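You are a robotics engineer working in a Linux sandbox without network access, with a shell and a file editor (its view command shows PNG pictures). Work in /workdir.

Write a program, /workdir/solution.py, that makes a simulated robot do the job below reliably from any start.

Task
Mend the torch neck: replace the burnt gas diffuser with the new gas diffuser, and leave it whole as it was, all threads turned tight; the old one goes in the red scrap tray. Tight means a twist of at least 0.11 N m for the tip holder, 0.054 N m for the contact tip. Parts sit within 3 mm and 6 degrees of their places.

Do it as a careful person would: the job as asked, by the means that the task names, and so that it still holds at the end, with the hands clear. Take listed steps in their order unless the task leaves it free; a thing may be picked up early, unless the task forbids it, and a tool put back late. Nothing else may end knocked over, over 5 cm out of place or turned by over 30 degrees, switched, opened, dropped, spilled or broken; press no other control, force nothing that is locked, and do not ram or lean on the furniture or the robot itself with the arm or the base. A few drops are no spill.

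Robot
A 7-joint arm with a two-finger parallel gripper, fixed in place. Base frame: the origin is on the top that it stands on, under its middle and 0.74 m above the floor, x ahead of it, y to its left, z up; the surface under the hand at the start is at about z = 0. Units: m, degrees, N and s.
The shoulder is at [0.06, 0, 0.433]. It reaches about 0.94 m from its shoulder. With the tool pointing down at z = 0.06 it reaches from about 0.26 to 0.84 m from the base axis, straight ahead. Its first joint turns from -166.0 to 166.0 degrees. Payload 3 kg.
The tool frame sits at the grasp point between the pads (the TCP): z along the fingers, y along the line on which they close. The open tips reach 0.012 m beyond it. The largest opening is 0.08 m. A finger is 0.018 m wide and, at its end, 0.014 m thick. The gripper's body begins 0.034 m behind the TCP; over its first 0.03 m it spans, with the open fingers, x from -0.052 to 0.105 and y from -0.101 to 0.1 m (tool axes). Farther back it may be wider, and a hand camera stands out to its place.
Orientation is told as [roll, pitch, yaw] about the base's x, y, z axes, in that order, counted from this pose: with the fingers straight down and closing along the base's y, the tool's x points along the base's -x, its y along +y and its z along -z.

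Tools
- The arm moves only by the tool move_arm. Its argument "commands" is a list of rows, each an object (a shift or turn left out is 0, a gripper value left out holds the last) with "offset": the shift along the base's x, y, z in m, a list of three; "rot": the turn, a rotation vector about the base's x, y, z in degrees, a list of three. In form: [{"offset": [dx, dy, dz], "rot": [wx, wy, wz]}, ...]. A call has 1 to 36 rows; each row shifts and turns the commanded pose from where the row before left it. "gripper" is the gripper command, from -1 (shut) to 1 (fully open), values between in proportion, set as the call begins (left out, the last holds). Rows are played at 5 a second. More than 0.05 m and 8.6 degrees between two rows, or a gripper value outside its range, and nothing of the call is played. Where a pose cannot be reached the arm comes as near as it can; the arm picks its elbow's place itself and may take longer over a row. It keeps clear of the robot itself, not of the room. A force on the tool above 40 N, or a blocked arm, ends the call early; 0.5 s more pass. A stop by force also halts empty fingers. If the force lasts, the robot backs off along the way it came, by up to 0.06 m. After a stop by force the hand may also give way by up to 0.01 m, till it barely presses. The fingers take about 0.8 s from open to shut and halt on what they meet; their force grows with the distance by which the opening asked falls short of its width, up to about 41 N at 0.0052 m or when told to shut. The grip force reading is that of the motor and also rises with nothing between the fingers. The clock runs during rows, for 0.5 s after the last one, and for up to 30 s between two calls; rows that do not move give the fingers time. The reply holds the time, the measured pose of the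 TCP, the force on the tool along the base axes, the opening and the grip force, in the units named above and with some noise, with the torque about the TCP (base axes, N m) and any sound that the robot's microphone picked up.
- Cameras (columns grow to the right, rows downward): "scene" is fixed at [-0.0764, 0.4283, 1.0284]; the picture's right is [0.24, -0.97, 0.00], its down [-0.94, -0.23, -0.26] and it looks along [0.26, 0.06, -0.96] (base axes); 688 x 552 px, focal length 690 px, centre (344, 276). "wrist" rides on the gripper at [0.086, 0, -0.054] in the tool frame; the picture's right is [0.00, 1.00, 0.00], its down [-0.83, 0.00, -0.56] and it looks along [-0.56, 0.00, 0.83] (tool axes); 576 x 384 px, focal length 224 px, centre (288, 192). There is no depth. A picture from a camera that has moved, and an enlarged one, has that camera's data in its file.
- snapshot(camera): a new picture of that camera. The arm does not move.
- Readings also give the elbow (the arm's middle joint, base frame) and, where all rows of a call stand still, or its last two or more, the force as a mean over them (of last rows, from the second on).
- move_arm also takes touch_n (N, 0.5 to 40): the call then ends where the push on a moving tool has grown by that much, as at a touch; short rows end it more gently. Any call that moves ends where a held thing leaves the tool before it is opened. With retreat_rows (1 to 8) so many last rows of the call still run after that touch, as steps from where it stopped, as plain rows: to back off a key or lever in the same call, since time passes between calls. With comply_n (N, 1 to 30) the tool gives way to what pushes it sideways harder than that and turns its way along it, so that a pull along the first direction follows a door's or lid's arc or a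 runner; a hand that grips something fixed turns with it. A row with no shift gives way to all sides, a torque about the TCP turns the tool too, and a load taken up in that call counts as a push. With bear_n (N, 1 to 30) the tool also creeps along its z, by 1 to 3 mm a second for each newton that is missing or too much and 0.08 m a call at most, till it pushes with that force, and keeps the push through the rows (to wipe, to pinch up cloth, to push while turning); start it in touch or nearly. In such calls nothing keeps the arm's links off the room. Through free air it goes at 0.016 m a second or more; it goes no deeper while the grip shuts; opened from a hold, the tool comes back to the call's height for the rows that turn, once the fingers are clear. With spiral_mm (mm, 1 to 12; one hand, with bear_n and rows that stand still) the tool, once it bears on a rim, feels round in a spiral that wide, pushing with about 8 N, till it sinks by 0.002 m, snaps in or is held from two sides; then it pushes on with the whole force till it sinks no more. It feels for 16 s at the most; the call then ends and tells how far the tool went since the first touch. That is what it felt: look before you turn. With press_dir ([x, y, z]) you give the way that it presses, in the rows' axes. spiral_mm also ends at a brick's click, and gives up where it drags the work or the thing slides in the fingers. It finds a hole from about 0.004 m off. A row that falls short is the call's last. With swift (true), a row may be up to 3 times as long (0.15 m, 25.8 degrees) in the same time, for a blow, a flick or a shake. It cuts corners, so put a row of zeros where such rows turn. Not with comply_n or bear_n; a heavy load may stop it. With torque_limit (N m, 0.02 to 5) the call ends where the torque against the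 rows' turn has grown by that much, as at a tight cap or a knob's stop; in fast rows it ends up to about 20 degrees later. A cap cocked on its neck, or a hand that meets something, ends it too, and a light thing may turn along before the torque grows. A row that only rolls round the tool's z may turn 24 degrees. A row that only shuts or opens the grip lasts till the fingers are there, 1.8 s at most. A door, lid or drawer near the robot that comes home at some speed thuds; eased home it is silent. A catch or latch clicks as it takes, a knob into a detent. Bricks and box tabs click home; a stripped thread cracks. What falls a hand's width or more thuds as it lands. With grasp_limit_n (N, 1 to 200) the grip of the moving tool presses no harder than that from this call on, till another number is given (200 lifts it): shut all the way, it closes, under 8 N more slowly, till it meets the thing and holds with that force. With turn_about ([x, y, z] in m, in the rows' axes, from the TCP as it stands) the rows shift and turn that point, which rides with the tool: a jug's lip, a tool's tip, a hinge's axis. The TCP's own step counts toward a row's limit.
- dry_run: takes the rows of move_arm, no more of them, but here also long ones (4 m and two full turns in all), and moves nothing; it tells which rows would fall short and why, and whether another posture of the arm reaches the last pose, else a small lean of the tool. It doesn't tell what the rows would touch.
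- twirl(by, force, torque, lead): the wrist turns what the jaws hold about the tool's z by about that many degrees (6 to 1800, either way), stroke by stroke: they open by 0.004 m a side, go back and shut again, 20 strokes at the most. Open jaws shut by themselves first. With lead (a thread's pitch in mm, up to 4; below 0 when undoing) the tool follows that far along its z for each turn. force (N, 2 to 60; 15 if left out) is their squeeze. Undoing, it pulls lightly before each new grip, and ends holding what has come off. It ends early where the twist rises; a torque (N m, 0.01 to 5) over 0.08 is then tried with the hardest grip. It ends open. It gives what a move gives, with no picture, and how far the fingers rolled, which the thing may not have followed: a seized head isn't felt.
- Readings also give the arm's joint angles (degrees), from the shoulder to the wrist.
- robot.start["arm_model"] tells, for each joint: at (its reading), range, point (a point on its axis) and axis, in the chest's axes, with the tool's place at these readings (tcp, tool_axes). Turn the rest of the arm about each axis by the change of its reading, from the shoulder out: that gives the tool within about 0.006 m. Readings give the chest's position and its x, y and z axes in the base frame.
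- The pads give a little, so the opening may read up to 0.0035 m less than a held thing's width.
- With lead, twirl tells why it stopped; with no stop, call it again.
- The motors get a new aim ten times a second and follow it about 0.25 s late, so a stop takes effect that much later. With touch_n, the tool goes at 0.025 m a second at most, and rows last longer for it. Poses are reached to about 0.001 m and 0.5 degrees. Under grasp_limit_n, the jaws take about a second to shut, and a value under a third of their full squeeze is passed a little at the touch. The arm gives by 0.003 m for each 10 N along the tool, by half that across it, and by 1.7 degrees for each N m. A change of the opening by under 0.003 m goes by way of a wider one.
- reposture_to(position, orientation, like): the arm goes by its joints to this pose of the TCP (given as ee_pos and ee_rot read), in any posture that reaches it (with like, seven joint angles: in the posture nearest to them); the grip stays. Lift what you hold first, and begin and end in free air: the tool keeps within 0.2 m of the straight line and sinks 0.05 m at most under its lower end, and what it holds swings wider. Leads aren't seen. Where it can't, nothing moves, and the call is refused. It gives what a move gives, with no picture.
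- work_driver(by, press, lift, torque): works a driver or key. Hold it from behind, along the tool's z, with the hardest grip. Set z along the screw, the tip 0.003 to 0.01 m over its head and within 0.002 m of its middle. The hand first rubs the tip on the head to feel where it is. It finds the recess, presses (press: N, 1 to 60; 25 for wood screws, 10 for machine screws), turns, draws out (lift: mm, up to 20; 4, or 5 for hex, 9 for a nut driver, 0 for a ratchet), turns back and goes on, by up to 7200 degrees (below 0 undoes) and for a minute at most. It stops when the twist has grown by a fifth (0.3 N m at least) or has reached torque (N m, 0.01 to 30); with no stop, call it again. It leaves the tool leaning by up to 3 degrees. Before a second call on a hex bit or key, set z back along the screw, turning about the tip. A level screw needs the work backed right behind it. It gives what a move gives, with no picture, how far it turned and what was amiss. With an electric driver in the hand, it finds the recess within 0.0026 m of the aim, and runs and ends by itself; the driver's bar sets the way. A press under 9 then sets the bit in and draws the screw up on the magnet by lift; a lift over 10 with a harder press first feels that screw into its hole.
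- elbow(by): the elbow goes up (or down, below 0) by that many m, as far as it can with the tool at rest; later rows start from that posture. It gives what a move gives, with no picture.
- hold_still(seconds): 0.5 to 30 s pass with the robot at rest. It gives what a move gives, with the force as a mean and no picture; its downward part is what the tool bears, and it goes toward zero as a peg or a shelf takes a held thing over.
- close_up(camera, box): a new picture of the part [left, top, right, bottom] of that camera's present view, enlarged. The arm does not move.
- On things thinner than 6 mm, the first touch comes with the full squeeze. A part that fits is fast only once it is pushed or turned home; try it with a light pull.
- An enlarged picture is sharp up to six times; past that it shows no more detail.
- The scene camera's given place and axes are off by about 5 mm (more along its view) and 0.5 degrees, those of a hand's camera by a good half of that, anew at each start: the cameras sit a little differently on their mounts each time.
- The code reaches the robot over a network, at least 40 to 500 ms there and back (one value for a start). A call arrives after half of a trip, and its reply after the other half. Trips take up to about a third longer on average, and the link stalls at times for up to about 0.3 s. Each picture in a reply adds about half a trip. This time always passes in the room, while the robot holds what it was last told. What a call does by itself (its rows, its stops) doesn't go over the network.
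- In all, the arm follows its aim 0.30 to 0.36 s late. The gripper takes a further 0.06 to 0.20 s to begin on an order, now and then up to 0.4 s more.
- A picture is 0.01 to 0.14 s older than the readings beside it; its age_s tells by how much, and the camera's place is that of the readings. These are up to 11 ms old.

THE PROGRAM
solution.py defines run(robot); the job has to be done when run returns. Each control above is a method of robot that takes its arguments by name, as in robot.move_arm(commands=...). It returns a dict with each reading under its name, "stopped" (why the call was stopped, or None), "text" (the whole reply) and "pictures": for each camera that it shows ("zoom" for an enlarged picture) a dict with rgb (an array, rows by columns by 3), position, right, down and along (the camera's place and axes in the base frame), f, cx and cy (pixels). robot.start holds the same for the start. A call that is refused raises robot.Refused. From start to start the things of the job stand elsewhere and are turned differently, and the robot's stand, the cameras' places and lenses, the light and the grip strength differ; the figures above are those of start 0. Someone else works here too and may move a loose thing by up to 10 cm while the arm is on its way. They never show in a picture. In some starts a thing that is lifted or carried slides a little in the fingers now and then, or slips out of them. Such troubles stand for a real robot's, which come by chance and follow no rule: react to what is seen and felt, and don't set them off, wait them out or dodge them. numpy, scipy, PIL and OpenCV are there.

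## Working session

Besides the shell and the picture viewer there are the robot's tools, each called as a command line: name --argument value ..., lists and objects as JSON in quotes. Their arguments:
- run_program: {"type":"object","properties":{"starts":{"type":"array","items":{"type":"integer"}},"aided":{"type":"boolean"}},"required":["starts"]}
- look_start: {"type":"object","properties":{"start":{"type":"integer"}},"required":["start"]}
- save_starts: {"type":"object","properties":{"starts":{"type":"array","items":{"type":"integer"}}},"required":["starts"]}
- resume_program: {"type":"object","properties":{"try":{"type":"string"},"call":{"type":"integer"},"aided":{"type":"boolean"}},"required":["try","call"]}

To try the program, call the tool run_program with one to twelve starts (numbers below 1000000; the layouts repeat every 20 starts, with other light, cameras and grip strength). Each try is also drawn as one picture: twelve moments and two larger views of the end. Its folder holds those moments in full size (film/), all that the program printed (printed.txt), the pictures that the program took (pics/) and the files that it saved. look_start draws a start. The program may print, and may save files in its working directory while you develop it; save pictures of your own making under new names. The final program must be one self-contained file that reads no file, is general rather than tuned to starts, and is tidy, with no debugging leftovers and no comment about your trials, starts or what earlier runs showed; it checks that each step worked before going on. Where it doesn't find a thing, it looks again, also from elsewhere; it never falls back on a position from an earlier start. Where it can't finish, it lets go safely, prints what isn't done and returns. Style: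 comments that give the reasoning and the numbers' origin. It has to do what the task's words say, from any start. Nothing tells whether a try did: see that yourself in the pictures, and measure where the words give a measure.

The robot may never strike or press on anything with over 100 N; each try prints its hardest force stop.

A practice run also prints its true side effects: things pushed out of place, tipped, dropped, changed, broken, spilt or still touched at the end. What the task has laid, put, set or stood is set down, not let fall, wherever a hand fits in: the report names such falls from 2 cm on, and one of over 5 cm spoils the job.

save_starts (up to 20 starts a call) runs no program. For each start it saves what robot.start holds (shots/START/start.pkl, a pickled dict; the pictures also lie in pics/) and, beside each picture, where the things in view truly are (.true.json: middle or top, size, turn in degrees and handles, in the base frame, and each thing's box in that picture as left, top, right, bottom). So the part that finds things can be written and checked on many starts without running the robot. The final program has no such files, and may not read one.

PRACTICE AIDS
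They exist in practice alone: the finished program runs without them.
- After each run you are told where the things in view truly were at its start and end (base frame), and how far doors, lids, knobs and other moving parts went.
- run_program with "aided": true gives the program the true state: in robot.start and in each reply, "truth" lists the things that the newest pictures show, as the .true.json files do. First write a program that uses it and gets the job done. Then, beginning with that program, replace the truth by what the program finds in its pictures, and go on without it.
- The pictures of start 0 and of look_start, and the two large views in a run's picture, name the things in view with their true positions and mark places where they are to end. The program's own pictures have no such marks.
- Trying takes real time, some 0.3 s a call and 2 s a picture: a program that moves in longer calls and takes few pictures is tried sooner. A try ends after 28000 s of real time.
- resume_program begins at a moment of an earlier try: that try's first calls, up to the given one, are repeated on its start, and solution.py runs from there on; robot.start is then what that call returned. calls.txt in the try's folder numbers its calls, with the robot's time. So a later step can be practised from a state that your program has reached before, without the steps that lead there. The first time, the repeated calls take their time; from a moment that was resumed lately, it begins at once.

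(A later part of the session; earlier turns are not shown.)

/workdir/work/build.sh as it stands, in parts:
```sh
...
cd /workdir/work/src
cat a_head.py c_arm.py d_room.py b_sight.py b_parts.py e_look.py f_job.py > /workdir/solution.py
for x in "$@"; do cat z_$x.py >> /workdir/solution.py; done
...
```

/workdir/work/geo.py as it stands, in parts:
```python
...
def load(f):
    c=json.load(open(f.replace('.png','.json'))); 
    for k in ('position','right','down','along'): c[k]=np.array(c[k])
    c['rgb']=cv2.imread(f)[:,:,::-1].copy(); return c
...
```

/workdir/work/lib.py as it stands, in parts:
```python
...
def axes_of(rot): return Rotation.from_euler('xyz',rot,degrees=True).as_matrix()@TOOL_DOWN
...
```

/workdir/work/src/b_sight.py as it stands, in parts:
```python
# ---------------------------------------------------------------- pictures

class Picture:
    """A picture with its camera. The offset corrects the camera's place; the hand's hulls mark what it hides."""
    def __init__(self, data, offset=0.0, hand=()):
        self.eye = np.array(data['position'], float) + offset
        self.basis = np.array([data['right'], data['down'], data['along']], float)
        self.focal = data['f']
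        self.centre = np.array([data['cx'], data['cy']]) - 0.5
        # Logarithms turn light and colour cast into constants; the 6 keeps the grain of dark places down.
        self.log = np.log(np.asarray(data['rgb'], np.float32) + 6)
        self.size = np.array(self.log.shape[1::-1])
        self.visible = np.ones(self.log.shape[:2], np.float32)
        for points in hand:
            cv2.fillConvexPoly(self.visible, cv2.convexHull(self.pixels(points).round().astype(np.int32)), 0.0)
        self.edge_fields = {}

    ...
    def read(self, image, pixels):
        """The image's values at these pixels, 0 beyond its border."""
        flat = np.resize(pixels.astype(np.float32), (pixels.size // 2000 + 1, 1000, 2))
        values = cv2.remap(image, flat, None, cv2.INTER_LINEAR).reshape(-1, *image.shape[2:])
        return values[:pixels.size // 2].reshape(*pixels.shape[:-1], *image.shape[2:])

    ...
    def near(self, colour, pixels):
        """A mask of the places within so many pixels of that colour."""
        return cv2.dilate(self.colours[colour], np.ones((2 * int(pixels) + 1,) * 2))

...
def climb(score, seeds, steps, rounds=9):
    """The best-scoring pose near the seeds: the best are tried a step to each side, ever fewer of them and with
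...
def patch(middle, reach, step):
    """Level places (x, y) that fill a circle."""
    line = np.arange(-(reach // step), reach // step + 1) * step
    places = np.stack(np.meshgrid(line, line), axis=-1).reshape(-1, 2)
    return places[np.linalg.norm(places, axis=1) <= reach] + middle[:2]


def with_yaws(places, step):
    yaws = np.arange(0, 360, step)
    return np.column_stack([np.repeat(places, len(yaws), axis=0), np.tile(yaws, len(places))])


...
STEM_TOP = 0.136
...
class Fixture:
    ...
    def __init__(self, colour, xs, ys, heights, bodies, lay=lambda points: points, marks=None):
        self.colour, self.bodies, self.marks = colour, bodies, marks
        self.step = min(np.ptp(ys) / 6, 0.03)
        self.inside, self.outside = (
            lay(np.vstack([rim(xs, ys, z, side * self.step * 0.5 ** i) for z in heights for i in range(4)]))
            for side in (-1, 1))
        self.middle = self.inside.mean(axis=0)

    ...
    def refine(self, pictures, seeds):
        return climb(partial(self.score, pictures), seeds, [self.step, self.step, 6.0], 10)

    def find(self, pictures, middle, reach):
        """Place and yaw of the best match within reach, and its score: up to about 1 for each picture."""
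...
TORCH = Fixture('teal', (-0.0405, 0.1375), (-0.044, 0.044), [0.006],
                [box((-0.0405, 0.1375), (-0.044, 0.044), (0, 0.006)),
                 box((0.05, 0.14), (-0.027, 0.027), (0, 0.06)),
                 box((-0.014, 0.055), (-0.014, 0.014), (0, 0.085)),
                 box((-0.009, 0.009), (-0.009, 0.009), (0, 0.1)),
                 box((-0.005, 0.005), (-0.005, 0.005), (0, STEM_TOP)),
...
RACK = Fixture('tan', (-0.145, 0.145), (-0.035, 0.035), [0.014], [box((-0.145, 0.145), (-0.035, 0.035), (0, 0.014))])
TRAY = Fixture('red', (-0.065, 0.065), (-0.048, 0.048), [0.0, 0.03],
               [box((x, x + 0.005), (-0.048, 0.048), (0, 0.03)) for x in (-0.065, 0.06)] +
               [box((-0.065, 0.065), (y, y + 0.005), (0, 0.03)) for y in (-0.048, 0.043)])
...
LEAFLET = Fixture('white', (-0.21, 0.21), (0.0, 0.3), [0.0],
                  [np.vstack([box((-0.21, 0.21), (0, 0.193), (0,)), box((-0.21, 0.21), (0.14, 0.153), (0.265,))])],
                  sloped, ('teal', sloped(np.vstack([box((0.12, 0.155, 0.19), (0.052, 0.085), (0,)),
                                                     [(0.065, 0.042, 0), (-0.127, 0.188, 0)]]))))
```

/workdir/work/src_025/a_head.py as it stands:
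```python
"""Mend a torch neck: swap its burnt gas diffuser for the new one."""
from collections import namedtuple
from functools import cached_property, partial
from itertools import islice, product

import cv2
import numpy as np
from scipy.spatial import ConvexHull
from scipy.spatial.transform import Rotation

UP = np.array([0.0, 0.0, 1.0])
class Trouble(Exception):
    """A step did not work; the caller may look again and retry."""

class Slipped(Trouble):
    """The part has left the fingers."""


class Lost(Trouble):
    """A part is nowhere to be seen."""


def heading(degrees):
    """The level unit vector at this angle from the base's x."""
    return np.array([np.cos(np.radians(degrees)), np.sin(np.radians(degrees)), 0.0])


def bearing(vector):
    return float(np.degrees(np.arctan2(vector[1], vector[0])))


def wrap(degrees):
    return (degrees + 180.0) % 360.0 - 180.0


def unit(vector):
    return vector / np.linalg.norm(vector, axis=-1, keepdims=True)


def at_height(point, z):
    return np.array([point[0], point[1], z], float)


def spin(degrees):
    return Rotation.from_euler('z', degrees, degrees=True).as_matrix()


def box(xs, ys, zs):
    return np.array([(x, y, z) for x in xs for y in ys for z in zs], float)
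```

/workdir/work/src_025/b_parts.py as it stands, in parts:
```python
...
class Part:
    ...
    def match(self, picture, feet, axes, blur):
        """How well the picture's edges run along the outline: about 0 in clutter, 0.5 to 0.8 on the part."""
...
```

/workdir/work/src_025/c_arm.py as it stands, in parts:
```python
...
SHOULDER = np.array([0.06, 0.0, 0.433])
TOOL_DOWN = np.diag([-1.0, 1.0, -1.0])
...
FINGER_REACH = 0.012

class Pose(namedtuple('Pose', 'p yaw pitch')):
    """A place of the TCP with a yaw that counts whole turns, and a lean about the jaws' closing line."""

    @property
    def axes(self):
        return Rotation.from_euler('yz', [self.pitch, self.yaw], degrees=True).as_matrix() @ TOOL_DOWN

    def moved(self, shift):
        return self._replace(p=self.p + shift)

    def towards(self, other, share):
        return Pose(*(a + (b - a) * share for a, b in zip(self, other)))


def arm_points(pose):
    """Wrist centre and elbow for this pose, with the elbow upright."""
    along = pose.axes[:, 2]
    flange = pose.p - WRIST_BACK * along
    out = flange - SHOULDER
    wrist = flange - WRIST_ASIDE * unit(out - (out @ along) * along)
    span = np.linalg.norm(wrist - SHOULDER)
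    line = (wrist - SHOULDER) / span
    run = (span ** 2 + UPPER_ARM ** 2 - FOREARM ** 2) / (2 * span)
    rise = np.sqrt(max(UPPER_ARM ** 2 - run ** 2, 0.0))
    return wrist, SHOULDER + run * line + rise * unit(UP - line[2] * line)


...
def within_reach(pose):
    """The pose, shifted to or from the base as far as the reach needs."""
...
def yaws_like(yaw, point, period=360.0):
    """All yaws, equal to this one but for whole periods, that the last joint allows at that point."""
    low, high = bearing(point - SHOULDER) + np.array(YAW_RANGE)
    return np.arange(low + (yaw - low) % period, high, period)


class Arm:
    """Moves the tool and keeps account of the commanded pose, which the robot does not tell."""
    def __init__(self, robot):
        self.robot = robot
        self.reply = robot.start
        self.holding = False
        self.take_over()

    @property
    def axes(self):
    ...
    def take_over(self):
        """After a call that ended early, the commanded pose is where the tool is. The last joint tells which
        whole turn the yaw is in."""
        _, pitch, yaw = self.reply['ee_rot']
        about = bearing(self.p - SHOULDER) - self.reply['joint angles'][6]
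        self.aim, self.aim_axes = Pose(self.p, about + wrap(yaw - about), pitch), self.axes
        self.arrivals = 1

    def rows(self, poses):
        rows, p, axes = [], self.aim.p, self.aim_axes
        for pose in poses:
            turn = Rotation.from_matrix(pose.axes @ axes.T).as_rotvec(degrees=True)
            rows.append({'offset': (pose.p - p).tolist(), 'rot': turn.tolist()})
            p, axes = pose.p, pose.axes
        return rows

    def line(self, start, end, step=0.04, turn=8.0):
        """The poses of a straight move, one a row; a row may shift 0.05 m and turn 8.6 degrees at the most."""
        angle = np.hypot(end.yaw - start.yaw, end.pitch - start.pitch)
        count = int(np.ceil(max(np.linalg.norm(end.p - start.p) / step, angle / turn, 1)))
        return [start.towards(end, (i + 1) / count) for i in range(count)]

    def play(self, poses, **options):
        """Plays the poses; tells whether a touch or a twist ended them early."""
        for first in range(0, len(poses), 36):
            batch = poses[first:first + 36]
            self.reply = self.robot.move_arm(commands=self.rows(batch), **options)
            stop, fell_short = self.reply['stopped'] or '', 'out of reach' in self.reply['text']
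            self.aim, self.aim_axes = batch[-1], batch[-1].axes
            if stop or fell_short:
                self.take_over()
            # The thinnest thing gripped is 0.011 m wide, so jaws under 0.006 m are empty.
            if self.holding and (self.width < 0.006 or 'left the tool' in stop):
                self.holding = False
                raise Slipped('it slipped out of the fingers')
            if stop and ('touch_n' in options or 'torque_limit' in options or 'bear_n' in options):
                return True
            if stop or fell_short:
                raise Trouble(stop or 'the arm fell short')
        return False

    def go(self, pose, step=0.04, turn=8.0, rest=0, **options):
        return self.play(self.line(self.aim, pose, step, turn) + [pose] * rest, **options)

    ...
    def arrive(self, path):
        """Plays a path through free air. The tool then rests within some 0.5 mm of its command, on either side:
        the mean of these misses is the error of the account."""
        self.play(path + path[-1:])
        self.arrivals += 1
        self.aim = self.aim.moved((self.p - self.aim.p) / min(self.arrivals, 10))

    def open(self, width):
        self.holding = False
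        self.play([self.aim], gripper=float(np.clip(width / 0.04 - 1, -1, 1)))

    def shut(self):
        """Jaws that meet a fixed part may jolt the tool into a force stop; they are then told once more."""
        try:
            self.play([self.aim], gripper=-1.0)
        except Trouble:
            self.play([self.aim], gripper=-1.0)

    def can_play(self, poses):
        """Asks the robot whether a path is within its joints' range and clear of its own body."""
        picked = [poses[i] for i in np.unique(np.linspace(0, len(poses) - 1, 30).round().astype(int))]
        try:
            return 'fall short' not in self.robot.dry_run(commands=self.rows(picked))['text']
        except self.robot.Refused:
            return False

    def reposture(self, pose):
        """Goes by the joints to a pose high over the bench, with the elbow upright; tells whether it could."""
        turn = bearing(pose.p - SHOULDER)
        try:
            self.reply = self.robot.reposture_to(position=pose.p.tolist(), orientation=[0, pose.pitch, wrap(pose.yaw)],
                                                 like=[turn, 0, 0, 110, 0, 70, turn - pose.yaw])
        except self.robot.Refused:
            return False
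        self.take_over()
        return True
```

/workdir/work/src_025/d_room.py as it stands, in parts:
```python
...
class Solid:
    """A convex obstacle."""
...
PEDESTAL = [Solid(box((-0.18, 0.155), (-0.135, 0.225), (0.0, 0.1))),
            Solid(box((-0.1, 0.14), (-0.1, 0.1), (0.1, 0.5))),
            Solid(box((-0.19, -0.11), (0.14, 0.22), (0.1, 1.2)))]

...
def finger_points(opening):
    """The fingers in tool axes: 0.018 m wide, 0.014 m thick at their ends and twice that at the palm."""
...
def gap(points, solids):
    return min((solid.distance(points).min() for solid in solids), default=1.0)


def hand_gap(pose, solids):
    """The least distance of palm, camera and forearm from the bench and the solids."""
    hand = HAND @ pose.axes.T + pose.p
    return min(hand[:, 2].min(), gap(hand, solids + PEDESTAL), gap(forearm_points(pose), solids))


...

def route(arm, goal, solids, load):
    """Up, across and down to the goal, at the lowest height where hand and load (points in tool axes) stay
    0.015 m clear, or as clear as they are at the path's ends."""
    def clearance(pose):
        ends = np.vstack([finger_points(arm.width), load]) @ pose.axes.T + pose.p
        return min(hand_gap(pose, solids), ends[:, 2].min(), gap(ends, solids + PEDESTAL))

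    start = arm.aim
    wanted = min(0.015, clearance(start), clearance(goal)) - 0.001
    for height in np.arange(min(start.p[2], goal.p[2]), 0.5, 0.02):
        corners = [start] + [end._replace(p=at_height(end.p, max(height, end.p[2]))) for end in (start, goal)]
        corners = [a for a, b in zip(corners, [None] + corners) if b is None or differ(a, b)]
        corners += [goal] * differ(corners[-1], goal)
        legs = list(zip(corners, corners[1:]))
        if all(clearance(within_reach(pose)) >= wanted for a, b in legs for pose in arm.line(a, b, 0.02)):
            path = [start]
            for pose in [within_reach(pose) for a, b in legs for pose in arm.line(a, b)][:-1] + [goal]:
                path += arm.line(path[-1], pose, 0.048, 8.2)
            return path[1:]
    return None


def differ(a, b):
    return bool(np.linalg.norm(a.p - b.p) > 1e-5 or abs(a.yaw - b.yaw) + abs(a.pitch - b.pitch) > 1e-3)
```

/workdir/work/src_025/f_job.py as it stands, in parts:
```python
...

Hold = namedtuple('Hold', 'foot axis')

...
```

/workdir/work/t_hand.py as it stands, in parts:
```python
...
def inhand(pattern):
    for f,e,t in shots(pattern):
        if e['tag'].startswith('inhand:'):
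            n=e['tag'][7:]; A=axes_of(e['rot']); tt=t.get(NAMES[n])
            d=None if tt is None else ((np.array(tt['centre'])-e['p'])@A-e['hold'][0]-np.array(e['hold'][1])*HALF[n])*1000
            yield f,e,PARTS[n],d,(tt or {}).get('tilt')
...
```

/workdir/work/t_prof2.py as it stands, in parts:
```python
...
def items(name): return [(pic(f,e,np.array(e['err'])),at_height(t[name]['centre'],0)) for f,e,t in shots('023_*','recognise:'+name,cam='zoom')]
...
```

```bash
cd /workdir/work; cat > t_hand4.py <<'E'
from t_hand import *
def fit_in_hand(part,picture,p,A,foot,axis):
    at=foot-axis*(foot@axis); long=part.height>.03
    def posed(q):
        axes=Rotation.from_euler('y',q[:,1:2],degrees=True).apply(axis)
        return p+(at+(foot@axis-q[:,:1])*axes+q[:,2:]*[0,1,0])@A.T,axes@A.T
    sharp=picture.focal/.1
    seeds=np.array(list(product(np.arange(-.002,part.height-part.grip+.013,.002),range(-40,41,4) if long else (0,),(0,))))
    f=lambda q,share: part.match(picture,*posed(q),sharp*max(.001*share,.00025))
    q,score=climb(f,seeds,[.0015,3*long,.0006])
    q0,s0=climb(f,np.zeros((1,3)),[.0008,1.5*long,.0006])
    return score,q,s0
R={}
for f,e,part,d,tilt in inhand('025_*'):
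    c=load(f); k=224/c['f']; c['rgb']=cv2.resize(np.asarray(c['rgb']),None,fx=k,fy=k,interpolation=cv2.INTER_AREA); k=c['rgb'].shape[1]/ (c['rgb'].shape[1]/k); 
    c['f']*=k; c['cx']*=k; c['cy']*=k
    A=axes_of(e['rot']); p=Picture(c,A@np.array(e['err'])); foot,axis=map(np.array,e['hold'])
    s,q,s0=fit_in_hand(part,p,np.array(e['p']),A,foot,axis)
    R.setdefault(part.name,[]).append(f"{s:.2f}|{s0:.2f}:{q[0]*1000:.1f}({d[2]:.1f})"+(f"/{q[1]:.0f}({tilt})" if part.height>.03 else ''))
for k,v in R.items(): print(k,' '.join(v))
E
python t_hand4.py
```

```text
nozzle 0.73|0.73:1.1(0.2)/-0(0) 0.61|0.61:0.9(0.2)/-1(1) 0.64|0.42:3.6(2.7)/0(1) 0.59|0.59:1.4(0.0)/2(0) 0.64|0.64:0.8(-0.5)/0(0) 0.67|0.67:0.7(-0.9)/-0(0) 0.60|0.60:1.4(-0.0)/1(1) 0.71|0.71:0.8(-0.3)/-1(0) 0.61|0.61:1.0(-0.1)/-0(0) 0.66|0.66:0.8(0.0)/-0(0) 0.66|0.66:0.9(-0.8)/-1(0) 0.66|0.30:30.1(25.4)/-16(12) 0.66|0.63:4.9(0.7)/-9(5) 0.58|0.58:1.1(-0.5)/-1(1) 0.71|0.68:2.5(1.8)/3(4) 0.55|0.55:0.9(-0.5)/-0(0) 0.51|0.52:1.8(-0.3)/4(0) 0.55|0.55:0.8(-0.4)/0(1) 0.71|0.71:0.2(-0.4)/0(0) 0.75|0.75:0.3(-0.3)/-0(1) 0.54|0.24:28.1(26.8)/-6(3)
tip holder 0.66|0.65:1.3(1.3)/-3(0) 0.72|0.72:-0.4(0.4)/-4(0) 0.72|0.72:1.9(1.8)/-1(0) 0.72|0.72:0.5(1.4)/-3(0) 0.73|0.73:1.2(0.5)/0(1) 0.78|0.78:0.3(-0.3)/-2(0) 0.72|0.72:1.3(0.9)/0(0) 0.72|0.63:2.9(2.4)/-2(0) 0.72|0.61:3.3(2.0)/-1(0) 0.72|0.72:0.4(-0.5)/2(0) 0.65|0.12:26.9(27.5)/-3(1) 0.66|0.66:1.0(1.8)/-2(0) 0.71|0.71:1.8(1.1)/-2(1) 0.66|0.65:2.3(2.5)/-3(1) 0.73|0.73:0.5(0.1)/0(0) 0.60|0.60:0.0(0.6)/-3(0) 0.69|0.69:0.1(-0.4)/0(0) 0.63|0.63:0.8(1.1)/-1(0) 0.66|0.66:0.8(-0.6)/-2(0) 0.73|0.71:-0.3(-1.0)/-7(0)
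spatter ring 0.51|0.51:0.7(-0.1) 0.53|0.53:1.3(-0.2) 0.48|0.48:1.7(-0.2) 0.58|0.58:-0.2(-0.8) 0.67|0.67:0.4(-0.6) 0.60|0.60:1.0(-0.7) 0.54|0.54:1.0(0.2) 0.50|0.40:3.2(2.1) 0.46|0.37:3.2(1.9) 0.58|0.58:0.4(-0.9) 0.65|0.65:1.0(0.0) 0.59|0.59:0.5(-0.3) 0.45|0.45:0.2(-0.3) 0.69|0.69:0.3(-0.4) 0.74|0.74:0.1(-0.7) 0.71|0.71:0.0(-0.5) 0.57|0.57:0.1(-0.1) 0.68|0.68:0.9(-0.6)
burnt diffuser 0.65|0.65:0.8(-0.5) 0.58|0.58:0.8(-0.6) 0.66|0.66:-0.3(-0.5) 0.67|0.67:0.5(-0.7) 0.64|0.64:0.8(-1.0) 0.63|0.63:0.7(-0.1) 0.59|0.59:1.4(0.8) 0.62|0.62:0.8(-0.3) 0.59|0.59:0.6(-0.1) 0.56|0.56:1.4(-0.5) 0.67|0.67:-0.5(-0.9) 0.69|0.69:1.1(-0.1)
new diffuser 0.50|0.50:0.9(-0.3) 0.62|0.62:0.6(-0.5) 0.52|0.52:0.4(-0.5) 0.59|0.59:0.9(0.1) 0.53|0.53:0.5(0.0) 0.64|0.64:0.7(0.1) 0.51|0.51:0.2(0.3)
```

```bash
cd /workdir/work/src; python - <<'E'
def sub(p,*pairs):
    s=open(p).read()
    for a,b in pairs:
        assert s.count(a)==1,(p,a,s.count(a))
        s=s.replace(a,b)
    open(p,'w').write(s)

sub('a_head.py',
('"""Mend a torch neck: swap its burnt gas diffuser for the new one."""',
'''"""Mend a torch neck: swap its burnt gas diffuser for the new one.

From the bottom up, the torch's upright stem carries the diffuser, a spatter ring, the tip holder (on a thread, with
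the contact tip screwed into it) and, over them all, the nozzle (a push fit). The robot stands the nozzle, the holder
and the ring on the bench, sets the burnt diffuser into the scrap tray, and builds the torch up again with the new one.

Big things are found by their colours, the parts by matching their outlines to the edges in the hand camera's
pictures. Each part is looked at before it is taken from the bench, while it is held and after it is put; when it is
not as expected, it is set down or searched for, and its step starts over. Units are m, degrees and N.
"""'''),
("from itertools import islice, product","from itertools import chain, islice, product"),
('''class Slipped(Trouble):
    """The part has left the fingers."""


class Lost(Trouble):
    """A part is nowhere to be seen."""
''','''class Failure(Exception):
    """A step cannot be done."""
'''),
('''def box(xs, ys, zs):
    return np.array([(x, y, z) for x in xs for y in ys for z in zs], float)
''','''def box(xs, ys, zs):
    return np.array(list(product(xs, ys, zs)), float)


def cheapest(options):
    """The things of a list of (cost, thing), in the order of their costs."""
    return [thing for _, thing in sorted(options, key=lambda option: option[0])]
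'''))

sub('c_arm.py',
('''class Pose(namedtuple('Pose', 'p yaw pitch')):
    """A place of the TCP with a yaw that counts whole turns, and a lean about the jaws' closing line."""
''','''class Pose(namedtuple('Pose', 'p yaw pitch roll', defaults=(0.0, 0.0))):
    """A place of the TCP with a yaw that counts whole turns. Pitch is the lean about the jaws' closing line."""
'''),
("""Rotation.from_euler('yz', [self.pitch, self.yaw], degrees=True).as_matrix() @ TOOL_DOWN""",
 """Rotation.from_euler('xyz', [self.roll, self.pitch, self.yaw], degrees=True).as_matrix() @ TOOL_DOWN"""),
('''    def towards(self''','''    def at_height(self, z):
        return self._replace(p=at_height(self.p, z))

    def backed(self, distance):
        return self.moved(-distance * self.axes[:, 2])

    def towards(self'''),
("""        self.holding = False
        self.take_over()
""","""        self.holding = False
        self.opening = self.width
        self.take_over()
"""),
("_, pitch, yaw = self.reply","roll, pitch, yaw = self.reply"),
("""        self.aim, self.aim_axes = Pose(self.p, about + wrap(yaw - about), pitch), self.axes
""","""        self.aim = Pose(self.p, about + wrap(yaw - about), pitch, roll)
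"""),
("""        rows, p, axes = [], self.aim.p, self.aim_axes
        for pose in poses:
            turn = Rotation.from_matrix(pose.axes @ axes.T).as_rotvec(degrees=True)
            rows.append({'offset': (pose.p - p).tolist(), 'rot': turn.tolist()})
            p, axes = pose.p, pose.axes
        return rows
""","""        return [{'offset': (pose.p - before.p).tolist(),
                 'rot': Rotation.from_matrix(pose.axes @ before.axes.T).as_rotvec(degrees=True).tolist()}
                for before, pose in zip([self.aim] + poses, poses)]
"""),
("""    def line(self, start, end, step=0.04, turn=8.0):
        \"\"\"The poses of a straight move, one a row; a row may shift 0.05 m and turn 8.6 degrees at the most.\"\"\"
        angle = np.hypot(end.yaw - start.yaw, end.pitch - start.pitch)
        count = int(np.ceil(max(np.linalg.norm(end.p - start.p) / step, angle / turn, 1)))
        return [start.towards(end, (i + 1) / count) for i in range(count)]

""",""),
("""def arm_points(pose):""","""def line(start, end, step=0.04, turn=8.0):
    \"\"\"The poses of a straight move, one a row; a row may shift 0.05 m and turn 8.6 degrees at the most.\"\"\"
    angle = np.hypot(abs(end.yaw - start.yaw) + abs(end.roll - start.roll), end.pitch - start.pitch)
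    count = int(np.ceil(max(np.linalg.norm(end.p - start.p) / step, angle / turn, 1)))
    return [start.towards(end, (i + 1) / count) for i in range(count)]


def arm_points(pose):"""),
("""            self.aim, self.aim_axes = batch[-1], batch[-1].axes
            if stop or fell_short:
""","""            self.aim = batch[-1]
            if stop or fell_short or 'bear_n' in options:
"""),
("""            # The thinnest thing gripped is 0.011 m wide, so jaws under 0.006 m are empty.""",
 """            # The thinnest thing gripped reads 0.01 m, so jaws under 0.006 m are empty."""),
("raise Slipped('it slipped","raise Trouble('it slipped"),
("self.play(self.line(self.aim","self.play(line(self.aim"),
("""        self.holding = False
        self.play([self.aim], gripper=float""","""        self.holding, self.opening = False, width
        self.play([self.aim], gripper=float"""),
('''        """Jaws that meet a fixed part may jolt the tool into a force stop; they are then told once more."""
        try:
            self.play([self.aim], gripper=-1.0)
        except Trouble:
            self.play([self.aim], gripper=-1.0)
''','''        """First slowly, under 8 N, since jaws that strike a fixed part jolt the arm; then with their full force."""
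        for force in (7, 200):
            self.play([self.aim], gripper=-1.0, grasp_limit_n=force)
'''),
("""            self.reply = self.robot.reposture_to(position=pose.p.tolist(), orientation=[0, pose.pitch, wrap(pose.yaw)],
""","""            self.reply = self.robot.reposture_to(position=pose.p.tolist(), orientation=[0, 0, wrap(pose.yaw)],
"""),
('''"""Goes by the joints to a pose high over the bench''','''"""Goes by the joints to a downward pose high over the bench'''),
)

sub('d_room.py',
('''def route(arm, goal, solids, load):
    """Up, across and down to the goal, at the lowest height where hand and load (points in tool axes) stay
    0.015 m clear, or as clear as they are at the path's ends."""
    def clearance(pose):
        ends = np.vstack([finger_points(arm.width), load]) @ pose.axes.T + pose.p
''','''# Paths keep this clear of everything. A long part can slide down by 0.03 m before its end leaves the pads, so a
# load is lifted by the sum of both before it travels.
CLEARANCE, SLIDE = 0.015, 0.03
LIFT = CLEARANCE + SLIDE


def route(arm, goal, solids, load):
    """Up, across and down to the goal, at the lowest height where hand and load (points in tool axes) stay
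    clear, or as clear as they are at the path's ends."""
    def clearance(pose):
        carried = load @ pose.axes.T
        ends = pose.p + np.vstack([finger_points(arm.width) @ pose.axes.T, carried, carried - SLIDE * UP])
'''),
("min(0.015, clearance(start)","min(CLEARANCE, clearance(start)"),
("[end._replace(p=at_height(end.p, max(height, end.p[2]))) for end in (start, goal)]","[end.at_height(max(height, end.p[2])) for end in (start, goal)]"),
("in arm.line(a, b, 0.02))","in line(a, b, 0.02))"),
("in arm.line(a, b)][:-1]","in line(a, b)][:-1]"),
("arm.line(path[-1]","line(path[-1]"),
("""    return bool(np.linalg.norm(a.p - b.p) > 1e-5 or abs(a.yaw - b.yaw) + abs(a.pitch - b.pitch) > 1e-3)""",
 """    return not np.allclose(np.hstack(a), np.hstack(b), rtol=0, atol=1e-5)"""),
("Solid(box((-0.19, -0.11), (0.14, 0.22), (0.1, 1.2)))","Solid(box((-0.2, -0.12), (0.14, 0.22), (0.1, 1.2)))"),
)
E
cat > b_parts.py <<'E'
# ---------------------------------------------------------------- the torch's parts

Sighting = namedtuple('Sighting', 'score foot axis')
# A held part's foot and axis, in tool axes.
Hold = namedtuple('Hold', 'foot axis')


def best_of(sightings):
    return max(sightings, key=lambda seen: seen.score, default=Sighting(0.0, None, UP))


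def level(height):
    """A floor of one height."""
    return lambda places: np.full(len(places), height)


class Part:
    """A turned part. Its profile is a list of (radius, height over its foot), as measured in enlarged pictures;
    seat is its foot's height on the torch, grip the TCP's height over its foot, width what the jaws then read.
    Lying, it is gripped lying_grip from its foot; set down with up to steady degrees of tilt, it rights itself.
    Foot and axis tell where it rests or, while that is not known, where it was last."""

    def __init__(self, name, profile, bores, seat, grip, width, lying_grip, steady):
        self.name, self.seat, self.grip, self.width = name, seat, grip, width
        self.lying_grip, self.steady = lying_grip, steady
        self.radius, self.height = np.max(profile, axis=0)
        self.short = self.height < 0.03
        self.known, self.foot, self.axis = False, None, UP
        # Samples along the sides: radius, height, slope, length, left or right.
        flanks = []
        for (r0, z0), (r1, z1) in zip(profile, profile[1:]):
            count = int(np.ceil((z1 - z0) / 0.004))
            flanks += [(r0 + (r1 - r0) * share, z0 + (z1 - z0) * share, (r1 - r0) / (z1 - z0), (z1 - z0) / count, side)
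                       for share in (np.arange(count) + 0.5) / count for side in (-1, 1)]
        self.flanks = np.array(flanks).T
        # Samples round the end faces: radius, height, angle, the way the face looks, whether it is a bore.
        circles = [(*profile[0], -1, 0), (*profile[-1], 1, 0), (bores[0], 0, -1, 1), (bores[1], self.height, 1, 1)]
        self.circles = np.array([(r, z, angle, facing, bore) for r, z, facing, bore in circles if r
                                 for angle in np.linspace(-np.pi, np.pi, 20, endpoint=False) + np.pi / 20]).T

    def rests(self, foot, axis=UP):
        self.known, self.foot, self.axis = True, foot, axis

    def middle(self, pose):
        """The part's middle for anything that has a foot and an axis: itself, a sighting or a hold."""
        return pose.foot + self.height / 2 * pose.axis

    def points(self, pose):
        """Points on a cylinder round the part."""
        across = unit(np.cross(pose.axis, (0.6, 0.8, 0.01)))
        circle = [np.cos(a) * across + np.sin(a) * np.cross(pose.axis, across) for a in np.arange(8) * np.pi / 4]
        return np.array([pose.foot + z * pose.axis + self.radius * out for out in circle
                         for z in np.linspace(0, self.height, 2 + int(self.height / 0.015))])

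    def outline(self, feet, axes, eye):
        """For each pose, the part's edges as seen from the eye: short strokes (middles, vectors), none if hidden."""
        high = ((eye - feet) * axes).sum(axis=1, keepdims=True)
        aside = eye - feet - high * axes
        far = np.linalg.norm(aside, axis=1, keepdims=True) + 1e-9
        frame = np.stack([aside / far, np.cross(axes, aside / far), axes], axis=1)
        # A side shows as an edge where its tangent plane passes through the eye.
        r, z, slope, length, side = self.flanks
        cos = (r + slope * (high - z)) / far
        sin = side * np.sqrt(np.clip(1 - cos ** 2, 0, 1))
        middles = [np.dstack([r * cos, r * sin, z + 0 * cos])]
        strokes = [np.dstack([slope * cos, slope * sin, 1 + 0 * cos]) * (length * (abs(cos) < 1))[..., None]]
        r, z, angle, facing, bore = self.circles
        cos, sin = np.cos(angle), np.sin(angle)
        shown = (facing * (high - z) > 0.2 * far) | ((bore == 0) & (cos * far > r))
        middles.append(np.column_stack([r * cos, r * sin, z]) + 0 * far[..., None])
        strokes.append(np.column_stack([-sin, cos, 0 * r]) * (r * np.pi / 10 * shown)[..., None])
        return feet[:, None] + np.hstack(middles) @ frame, np.hstack(strokes) @ frame

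    def match(self, picture, feet, axes, blur):
        """How well the picture's edges run along the outline: about 0 on average, 0.5 to 0.8 on the part."""
        middles, strokes = self.outline(feet, axes + 0 * feet, picture.eye)
        pixels = picture.pixels(middles)
        strokes = (picture.pixels(middles + strokes) - pixels) @ np.array([1, 1j])
        length = abs(strokes) + 1e-9
        edges = picture.read(picture.edges(blur), pixels) @ np.array([1, 1j])
        return -(edges.conj() * strokes ** 2 / length).real.sum(axis=1) / length.sum(axis=1)

    def fit(self, picture, posed, seeds, steps):
        """The best match near the seeds; posed turns an array of them into feet and axes. The picture is blurred by
        0.0012 m at first, so that no edge falls between two seeds, and by 0.00025 m in the end."""
        scale = picture.focal / np.linalg.norm(posed(seeds[:1])[0] + self.height / 2 * UP - picture.eye)
        best, score = climb(lambda poses, share: self.match(picture, *posed(poses), scale * max(0.0012 * share, 0.00025)),
                            seeds, steps)
        (foot,), (axis,) = posed(best[None])
        return Sighting(score, foot, axis)

    def resting(self, floor, poses):
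        """Feet and axes for poses on the floor: (x, y) stands, (x, y, yaw) lies with its middle there."""
        places = np.column_stack([poses[:, :2], floor(poses[:, :2])])
        if poses.shape[1] == 2:
            return places, UP + 0 * places
        axes = np.column_stack([np.cos(np.radians(poses[:, 2])), np.sin(np.radians(poses[:, 2])), 0 * poses[:, 2]])
        return places + self.radius * UP - axes * self.height / 2, axes

    def fit_resting(self, picture, middle, reach, floor, lying=False):
        """The best match within reach of that place, standing or lying on the floor (a height for each place)."""
        seeds, steps = patch(middle, reach, 0.002), [0.002, 0.002]
        if lying:
            # In one step of turn, the part's ends move by under 0.005 m.
            turn = 180 / round(self.height / 0.003 + 6)
            seeds, steps = with_yaws(patch(middle, reach, 0.003), turn), [0.003, 0.003, turn]
        return self.fit(picture, partial(self.resting, floor), seeds, steps)

    def fit_freely(self, picture, foot):
        """The best upright match near a fair guess, with the distance from the camera free too: the size tells it."""
        ray = unit(foot + self.height * UP - picture.eye)
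        across = unit(np.cross(ray, picture.basis[1]))
        ways = np.array([across, np.cross(ray, across), ray])
        return self.fit(picture, lambda shifts: (foot + shifts @ ways, UP + 0 * shifts), np.zeros((1, 3)),
                        [0.001, 0.001, 0.005])

    def fit_held(self, picture, tool, hold):
        """The best match in the jaws of the tool (a pose). They let the part slide along its axis and a long one
        swing about their closing line; a little play along that line takes up the camera's error."""
        along = hold.foot @ hold.axis

        def posed(poses):
            axes = Rotation.from_euler('y', poses[:, 1:2], degrees=True).apply(hold.axis)
            feet = hold.foot - along * hold.axis + (along - poses[:, :1]) * axes + poses[:, 2:] * [0, 1, 0]
            return tool.p + feet @ tool.axes.T, axes @ tool.axes.T

        slides = np.arange(-0.002, along + self.height + FINGER_REACH, 0.002)
        seeds = box(slides, (0,) if self.short else range(-40, 41, 4), (0,))
        return self.fit(picture, posed, seeds, [0.0015, 0 if self.short else 3, 0.0006])

    def suspects(self, picture, places, floor, lying):
        """Of these places, those that look most like the part in a wide picture, each 0.02 m from the others."""
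        tops = np.column_stack([places, floor(places) + (self.radius if lying else self.height)])
        poses = places[picture.at(picture.specks, tops) > 0.5]
        if lying:
            poses = with_yaws(poses, 20 if self.short else 10)
        scores = np.concatenate([[]] + [self.match(picture, *self.resting(floor, poses[first:first + 3000]), 0.8)
                                        for first in range(0, len(poses), 3000)])
        # A few pixels wide, a part still scores over 0.3.
        while scores.max(initial=0) > 0.3:
            place = poses[scores.argmax(), :2]
            yield at_height(place, floor(place[None])[0])
            scores[np.linalg.norm(poses[:, :2] - place, axis=1) < 0.02] = 0

    def brightness(self, picture, seen):
        """The grey level that a quarter of the part exceeds in the picture."""
        inner = 0.8 * self.points(seen) + 0.2 * self.middle(seen)
        return np.exp(np.percentile(picture.at(picture.log, inner).mean(axis=1), 75))


def torch_parts():
    """Nozzle, tip holder with its contact tip, spatter ring, burnt diffuser, new diffuser. The fingertips stay
    0.0015 m clear of what a short part stands on, and the palm 0.006 m clear of a long part's top. The steady tilt
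    is about half of that at which the part would topple."""
    nozzle = [(0.0133, 0.0), (0.0133, 0.069), (0.0105, 0.097)]
    holder = [(0.0086, 0.0), (0.0086, 0.023), (0.0058, 0.026), (0.0058, 0.047), (0.003, 0.0532)]
    ring = [(0.0095, 0.0), (0.0095, 0.0086), (0.0088, 0.0092)]
    diffuser = [(0.0094, 0.0), (0.0094, 0.0158)]
    return (Part('nozzle', nozzle, (0.0105, 0.0082), 0.084, 0.070, 0.0263, 0.068, 5),
            Part('tip holder', holder, (0.005, 0), 0.125, 0.026, 0.0168, 0.043, 10),
            Part('spatter ring', ring, (0.0072, 0.0072), 0.116, 0.0135, 0.018, 0.0045, 30),
            Part('burnt diffuser', diffuser, (0.007, 0.007), 0.1, 0.014, 0.018, 0.008, 25),
            Part('new diffuser', diffuser, (0.007, 0.007), 0.1, 0.014, 0.018, 0.008, 25))


E
cat > e_look.py <<'E'
# ---------------------------------------------------------------- knowing what is where

# The hand's camera looks 34 degrees off the fingers: with that lean it looks straight down.
CAMERA_LEAN = 34.0
# From 0.44 m it takes in 1.1 by 0.7 m of bench, and the fingers pass 0.12 m over the leaflet.
OVERVIEW_HEIGHT = 0.44
# With a part's top this far beyond the TCP, all of it shows above the fingers.
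VIEW_GAP = 0.045
# Enlarged, a part matches by 0.5 (shiny, and lying on what it mirrors) to 0.8, and clutter by under 0.4.
GOOD_MATCH, SURE_MATCH = 0.45, 0.65
# The burnt diffuser's grey level is under 95, the new one's over 130 even in the shade.
PALE = 112


class Workplace:
    """The robot's knowledge of the bench, and its ways of looking and of getting about."""

    def __init__(self, robot):
        self.robot, self.arm = robot, Arm(robot)
        self.parts = self.nozzle, self.holder, self.ring, self.burnt, self.new = torch_parts()
        self.held = self.hold = None
        self.places = {}
        self.overviews = []
        self.camera = (np.array(robot.start['pictures']['wrist']['position']) - self.arm.p) @ self.arm.axes
        self.camera_error = np.zeros(3)

    @property
    def torch(self):
        return at_height(self.places[TORCH], 0.0)

    @property
    def load(self):
        """The held part's points in tool axes."""
        return self.held.points(self.hold) if self.held else np.zeros((0, 3))

    def covers(self, fixture, places):
        """Which of these places lie on the fixture's level face."""
        if fixture not in self.places:
            return np.zeros(np.shape(places)[:-1], bool)
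        pose = self.places[fixture]
        local = (places[..., :2] - pose[:2]) @ spin(pose[2])[:2, :2] - fixture.middle[:2]
        return (abs(local) < fixture.half_sizes).all(axis=-1)

    def floor(self, places):
        """The height on which a part at these places rests: bench, rack, torch plate or the tray's floor."""
        return np.max([height * self.covers(fixture, places)
                       for fixture, height in ((RACK, 0.014), (TORCH, 0.006), (TRAY, 0.004))], axis=0)

    def under(self, point):
        return at_height(point, self.floor(point))

    def over_torch(self, point):
        return np.linalg.norm((point - self.torch)[:2]) < 0.02 and point[2] > 0.07

    def on_torch(self, part):
        return part.known and self.over_torch(part.foot)

    def solids(self, without=None):
        solids = [solid for fixture, pose in self.places.items() for solid in fixture.solids(pose)]
        return solids + [Solid(part.points(part)) for part in self.parts if part.known and part is not without]

    # ---- getting about

    def rise(self):
        self.arm.go(within_reach(self.arm.aim.at_height(max(self.arm.aim.p[2], OVERVIEW_HEIGHT))))

    def straighten(self, point):
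        """Brings the hand high up on the way to that point, with the elbow upright. Where the forearm is hooked
        behind the robot's post, the joints find a way only by a place close to the shoulder and off to one side."""
        arm = self.arm
        goal = within_reach(Pose(0.4 * heading(bearing(point)) + OVERVIEW_HEIGHT * UP, bearing(point)))
        self.rise()
        now = bearing(arm.p - SHOULDER)
        for swing in (40, -40, 70, -70):
            if arm.reposture(goal):
                return
            arm.reposture(Pose(at_height(SHOULDER + 0.265 * heading(now + swing), 0.6), goal.yaw))
        arm.reposture(goal)

    def approach(self, options, lead_in=lambda pose: pose):
        """Of the options (cost, pose), takes the cheapest that the arm can get to, and goes as far as its lead-in.
        If the joints allow none from here, the arm first straightens its posture, high over the bench."""
        arm, solids, poses = self.arm, self.solids(), cheapest(options)[:30]
        for fresh_posture in (False, True) if poses else ():
            if fresh_posture:
                self.straighten(poses[0].p)
            for pose in poses:
                path = route(arm, lead_in(pose), solids, self.load)
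                if path is not None and arm.can_play(path + line(lead_in(pose), pose)):
                    arm.arrive(path or [arm.aim])
                    return pose
        raise Trouble('the hand cannot get there')

    def turning_cost(self, yaw):
        return abs(yaw - self.arm.aim.yaw) / 50

    # ---- taking pictures

    def hand_picture(self, data):
        """A picture of the hand's camera, in which the empty fingers and the palm are masked."""
        arm = self.arm
        fingers = finger_points(arm.width)
        hand = [fingers[fingers[:, 1] > 0], fingers[fingers[:, 1] < 0], box((-0.05, 0.02), (-0.1, 0.1), (-0.04,))]
        return Picture(data, arm.axes @ self.camera_error, [points @ arm.axes.T + arm.p for points in hand])

    def snap(self):
        return self.hand_picture(self.robot.snapshot(camera='wrist')['pictures']['wrist'])

    def enlarge(self, wide, point, reach):
        """The surroundings of a point in the present view, enlarged; past six times there is no more detail."""
        half = np.clip(reach * wide.focal / np.linalg.norm(point - wide.eye), wide.size[1] / 12, wide.size[1] / 2 - 1)
        middle = np.clip(wide.pixels(point), half, wide.size - half)
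        corners = [int(value) for value in (*(middle - half), *(middle + half))]
        return self.hand_picture(self.robot.close_up(camera='wrist', box=corners)['pictures']['zoom'])

    def overview(self, point, turn=0.0):
        """A picture straight down on that point, or from as near as the arm's reach and the wall allow, with the
        hand turned by about so much from its present yaw."""
        options, solids = [], self.solids()
        for yaw, share in product(yaws_like(0, point, 15), (1.0, 0.75, 0.5)):
            wanted = Pose(at_height(point, OVERVIEW_HEIGHT), yaw, CAMERA_LEAN)
            wanted = wanted.moved(-wanted.axes @ self.camera)
            pose = within_reach(wanted.moved((share - 1) * at_height(point - self.arm.p, 0)))
            miss = abs(abs(wrap(yaw - self.arm.aim.yaw)) - turn) / 50 + 20 * np.linalg.norm(pose.p - wanted.p)
            if hand_gap(pose, solids) > 0.03:
                options.append((miss + self.turning_cost(yaw) / 10, pose))
        self.approach(options)
        return self.snap()

    def overviews_round(self, middle):
        """Overviews with their places: over that point both ways round, as the fingers hide a part of each picture,
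        and then from its four sides."""
        sides = [(middle + 0.2 * heading(bearing(middle) + angle), 0) for angle in (180, 0, 90, 270)]
        for point, turn in [(middle, 0), (middle, 150)] + sides:
            yield self.overview(point, turn), point

    # ---- the survey

    def find_torch(self):
        """The scene camera gives a first guess unless the arm is in its way; the hand's camera has to confirm it."""
        ahead = bearing(self.arm.p)
        for turn in (0, 0, -45, 45, -90, 90):
            scene = Picture(self.robot.snapshot(camera='scene')['pictures']['scene'])
            guess, score = TORCH.find([scene], np.zeros(3), 0.9)
            point = at_height(guess, 0) if score > 0.3 and turn == 0 else 0.35 * heading(ahead + turn)
            self.straighten(point)
            pose, score = TORCH.find([self.overview(point)], point, 0.6)
            if score > 0.4:
                return pose
        raise Failure('the torch is not to be seen')

    def survey(self):
        """Finds torch, tray, rack and leaflet. Seen whole, each scores over 0.4 a picture; look-alikes under 0.15."""
        self.overviews, self.camera_error = [], np.zeros(3)
        self.places[TORCH] = self.find_torch()
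        for picture, _ in self.overviews_round(self.torch):
            self.overviews.append((picture, self.arm.axes))
            for fixture in (TORCH, TRAY, RACK, LEAFLET) if len(self.overviews) > 1 else ():
                pose, score = fixture.find([picture for picture, _ in self.overviews], self.torch, 0.6)
                if score > 0.3:
                    self.places[fixture] = pose
            if len(self.places) == 4 and len(self.overviews) > 1:
                break
        if TRAY not in self.places:
            raise Failure('the scrap tray is not to be seen')
        self.nozzle.rests(at_height(self.torch, self.nozzle.seat))
        self.calibrate()
        for part in self.parts[:4]:
            part.rests(at_height(self.torch, part.seat))
        self.new.foot = self.torch
        return True

    def calibrate(self):
        """Looks at the nozzle from three sides. The camera's error turns with the hand and the torch does not,
        which tells both; the nozzle's size in the pictures tells the error in height."""
        nozzle, looks = self.nozzle, []
        for turn in (-45, 45, 135, 0, 90, 180):
            self.approach([(0, Pose(nozzle.foot + (nozzle.height + VIEW_GAP) * UP, bearing(self.torch) + turn))])
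            picture = self.enlarge(self.snap(), nozzle.foot + 0.065 * UP, 0.05)
            seen = nozzle.fit_freely(picture, nozzle.fit_resting(picture, nozzle.foot, 0.02, level(nozzle.seat)).foot)
            if seen.score > GOOD_MATCH:
                looks.append((picture, self.arm.axes, seen.foot))
            if len(looks) == 3:
                break
        else:
            raise Trouble('the nozzle is not to be seen on the torch')
        height = np.mean([foot[2] for _, _, foot in looks])
        feet = np.array([nozzle.fit_resting(picture, foot, 0.003, level(height)).foot for picture, _, foot in looks])
        system = np.vstack([np.hstack([np.eye(3)[:, :2], -axes]) for _, axes, _ in looks])
        answer = np.linalg.lstsq(system, (feet - nozzle.seat * UP).ravel(), rcond=None)[0]
        self.camera_error = answer[2:]
        for picture, axes in self.overviews:
            picture.eye += axes @ self.camera_error
        for fixture, pose in self.places.items():
            self.places[fixture], _ = fixture.refine([picture for picture, _ in self.overviews], [pose])
        self.places[TORCH][:2] = answer[:2]

    # ---- looking for parts

    def look_at_torch(self, part):
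        """Sees whether that part is on the torch, and how high; a second look is from another side."""
        top = max(STEM_TOP, part.seat + part.height)
        feet = self.torch + np.arange(part.seat - 0.02, top, 0.0002)[:, None] * UP
        for turn in (0, 90):
            self.approach([(abs(abs(yaw - self.arm.aim.yaw) - turn), Pose(at_height(self.torch, top + VIEW_GAP), yaw))
                           for yaw in yaws_like(self.arm.aim.yaw, self.torch, 30)])
            middle = at_height(self.torch, part.seat + part.height * 0.65)
            scores = part.match(self.enlarge(self.snap(), middle, 0.03 + part.height / 4), feet, UP, 2.0)
            foot = feet[scores.argmax()]
            # The stem hides some of the outline. Lower than its seat, the outline has only found the part beneath.
            if scores.max() > 0.4 and foot[2] > part.seat - 0.003:
                part.rests(foot)
                return True
        part.known = False
        return False

    def in_view(self, part, point, eye):
        """Whether nothing that is known, but for that part, is at the point or hides it from the eye."""
        ray = point + np.linspace(0, 1, 100)[:, None] * (eye - point)
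        return gap(ray, self.solids(part) + PEDESTAL) > 0

    def doubts(self, part, picture, seen):
        """Counts the reasons to doubt a sighting: the rack's labels look like lying parts, ring and diffuser are
        alike but for their height, and the two diffusers but for their shade."""
        lying, middle = seen.axis[2] < 0.5, part.middle(seen)
        twin = self.new if part is self.ring else self.ring
        return sum([lying and self.covers(RACK, middle),
                    part.short and twin.fit_resting(picture, middle, 0.005, self.floor, lying).score > seen.score + 0.03,
                    part is (self.burnt if part.brightness(picture, seen) > PALE else self.new)])

    def recognise(self, part, wide, places):
        """Enlarges these places in turn until the part is seen for sure, and gives the best sighting. One doubt
        takes a sure sighting down to a good one."""
        sightings = []
        for place in places:
            picture = self.enlarge(wide, place + part.height / 2 * UP, 0.027 + part.height / 2)
            for lying in (False, True):
                seen = part.fit_resting(picture, place, 0.012, self.floor, lying)
                if seen.score > GOOD_MATCH and self.in_view(part, part.middle(seen), picture.eye):
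                    doubts = self.doubts(part, picture, seen)
                    sightings.append(seen._replace(score=seen.score - doubts * (SURE_MATCH - GOOD_MATCH)))
            if best_of(sightings).score > SURE_MATCH:
                break
        return best_of(sightings)

    def likely_places(self, part, wide, middle, reach):
        """The four likeliest places in a wide picture for the standing part, and four for the lying one; only on
        the bench and what lies flat on it."""
        places = patch(middle, reach, 0.003)
        ground = wide.at(wide.near('bench', 12), np.column_stack([places, np.zeros(len(places))]))
        places = places[(ground > 0.5) | (self.floor(places) > 0)]
        for lying in (False, True):
            yield from islice((place for place in part.suspects(wide, places, self.floor, lying)
                               if self.in_view(part, place + part.radius * UP, wide.eye)), 4)

    def look_closely(self, part):
        """Looks, from where the hand is, at where the part should be and then round about; tells whether it is seen."""
        wide, place = self.snap(), self.under(part.middle(part))
        seen = self.recognise(part, wide, chain([place], self.likely_places(part, wide, place, 0.15)))
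        part.known = False
        if seen.score > GOOD_MATCH:
            part.rests(seen.foot, seen.axis)
        return part.known

    def search(self, part):
        """Looks for a part on the torch, if it was there last, then from above its last place and above the torch.
        The more pictures have shown nothing better, the weaker a sighting will do."""
        last, sightings = part.foot, []
        for middle in (last, self.torch):
            if self.over_torch(last) and self.look_at_torch(part):
                return True
            for number, (wide, point) in enumerate(self.overviews_round(at_height(middle, 0.0))):
                places = chain(*(self.likely_places(part, wide, point, reach) for reach in (0.2, 0.5)))
                sightings.append(self.recognise(part, wide, places))
                seen = best_of(sightings)
                if seen.score > max(SURE_MATCH - 0.07 * number, GOOD_MATCH):
                    part.rests(seen.foot, seen.axis)
                    return True
        raise Failure(f'the {part.name} is not to be seen')


E
python - <<'E'
p='b_sight.py'; s=open(p).read()
s=s.replace("""        self.step = min(np.ptp(ys) / 6, 0.03)
""","""        self.half_sizes = np.ptp([xs, ys], axis=1) / 2
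        self.step = min(np.ptp(ys) / 6, 0.03)
""")
open(p,'w').write(s)
E
```

```text
(no output)
```

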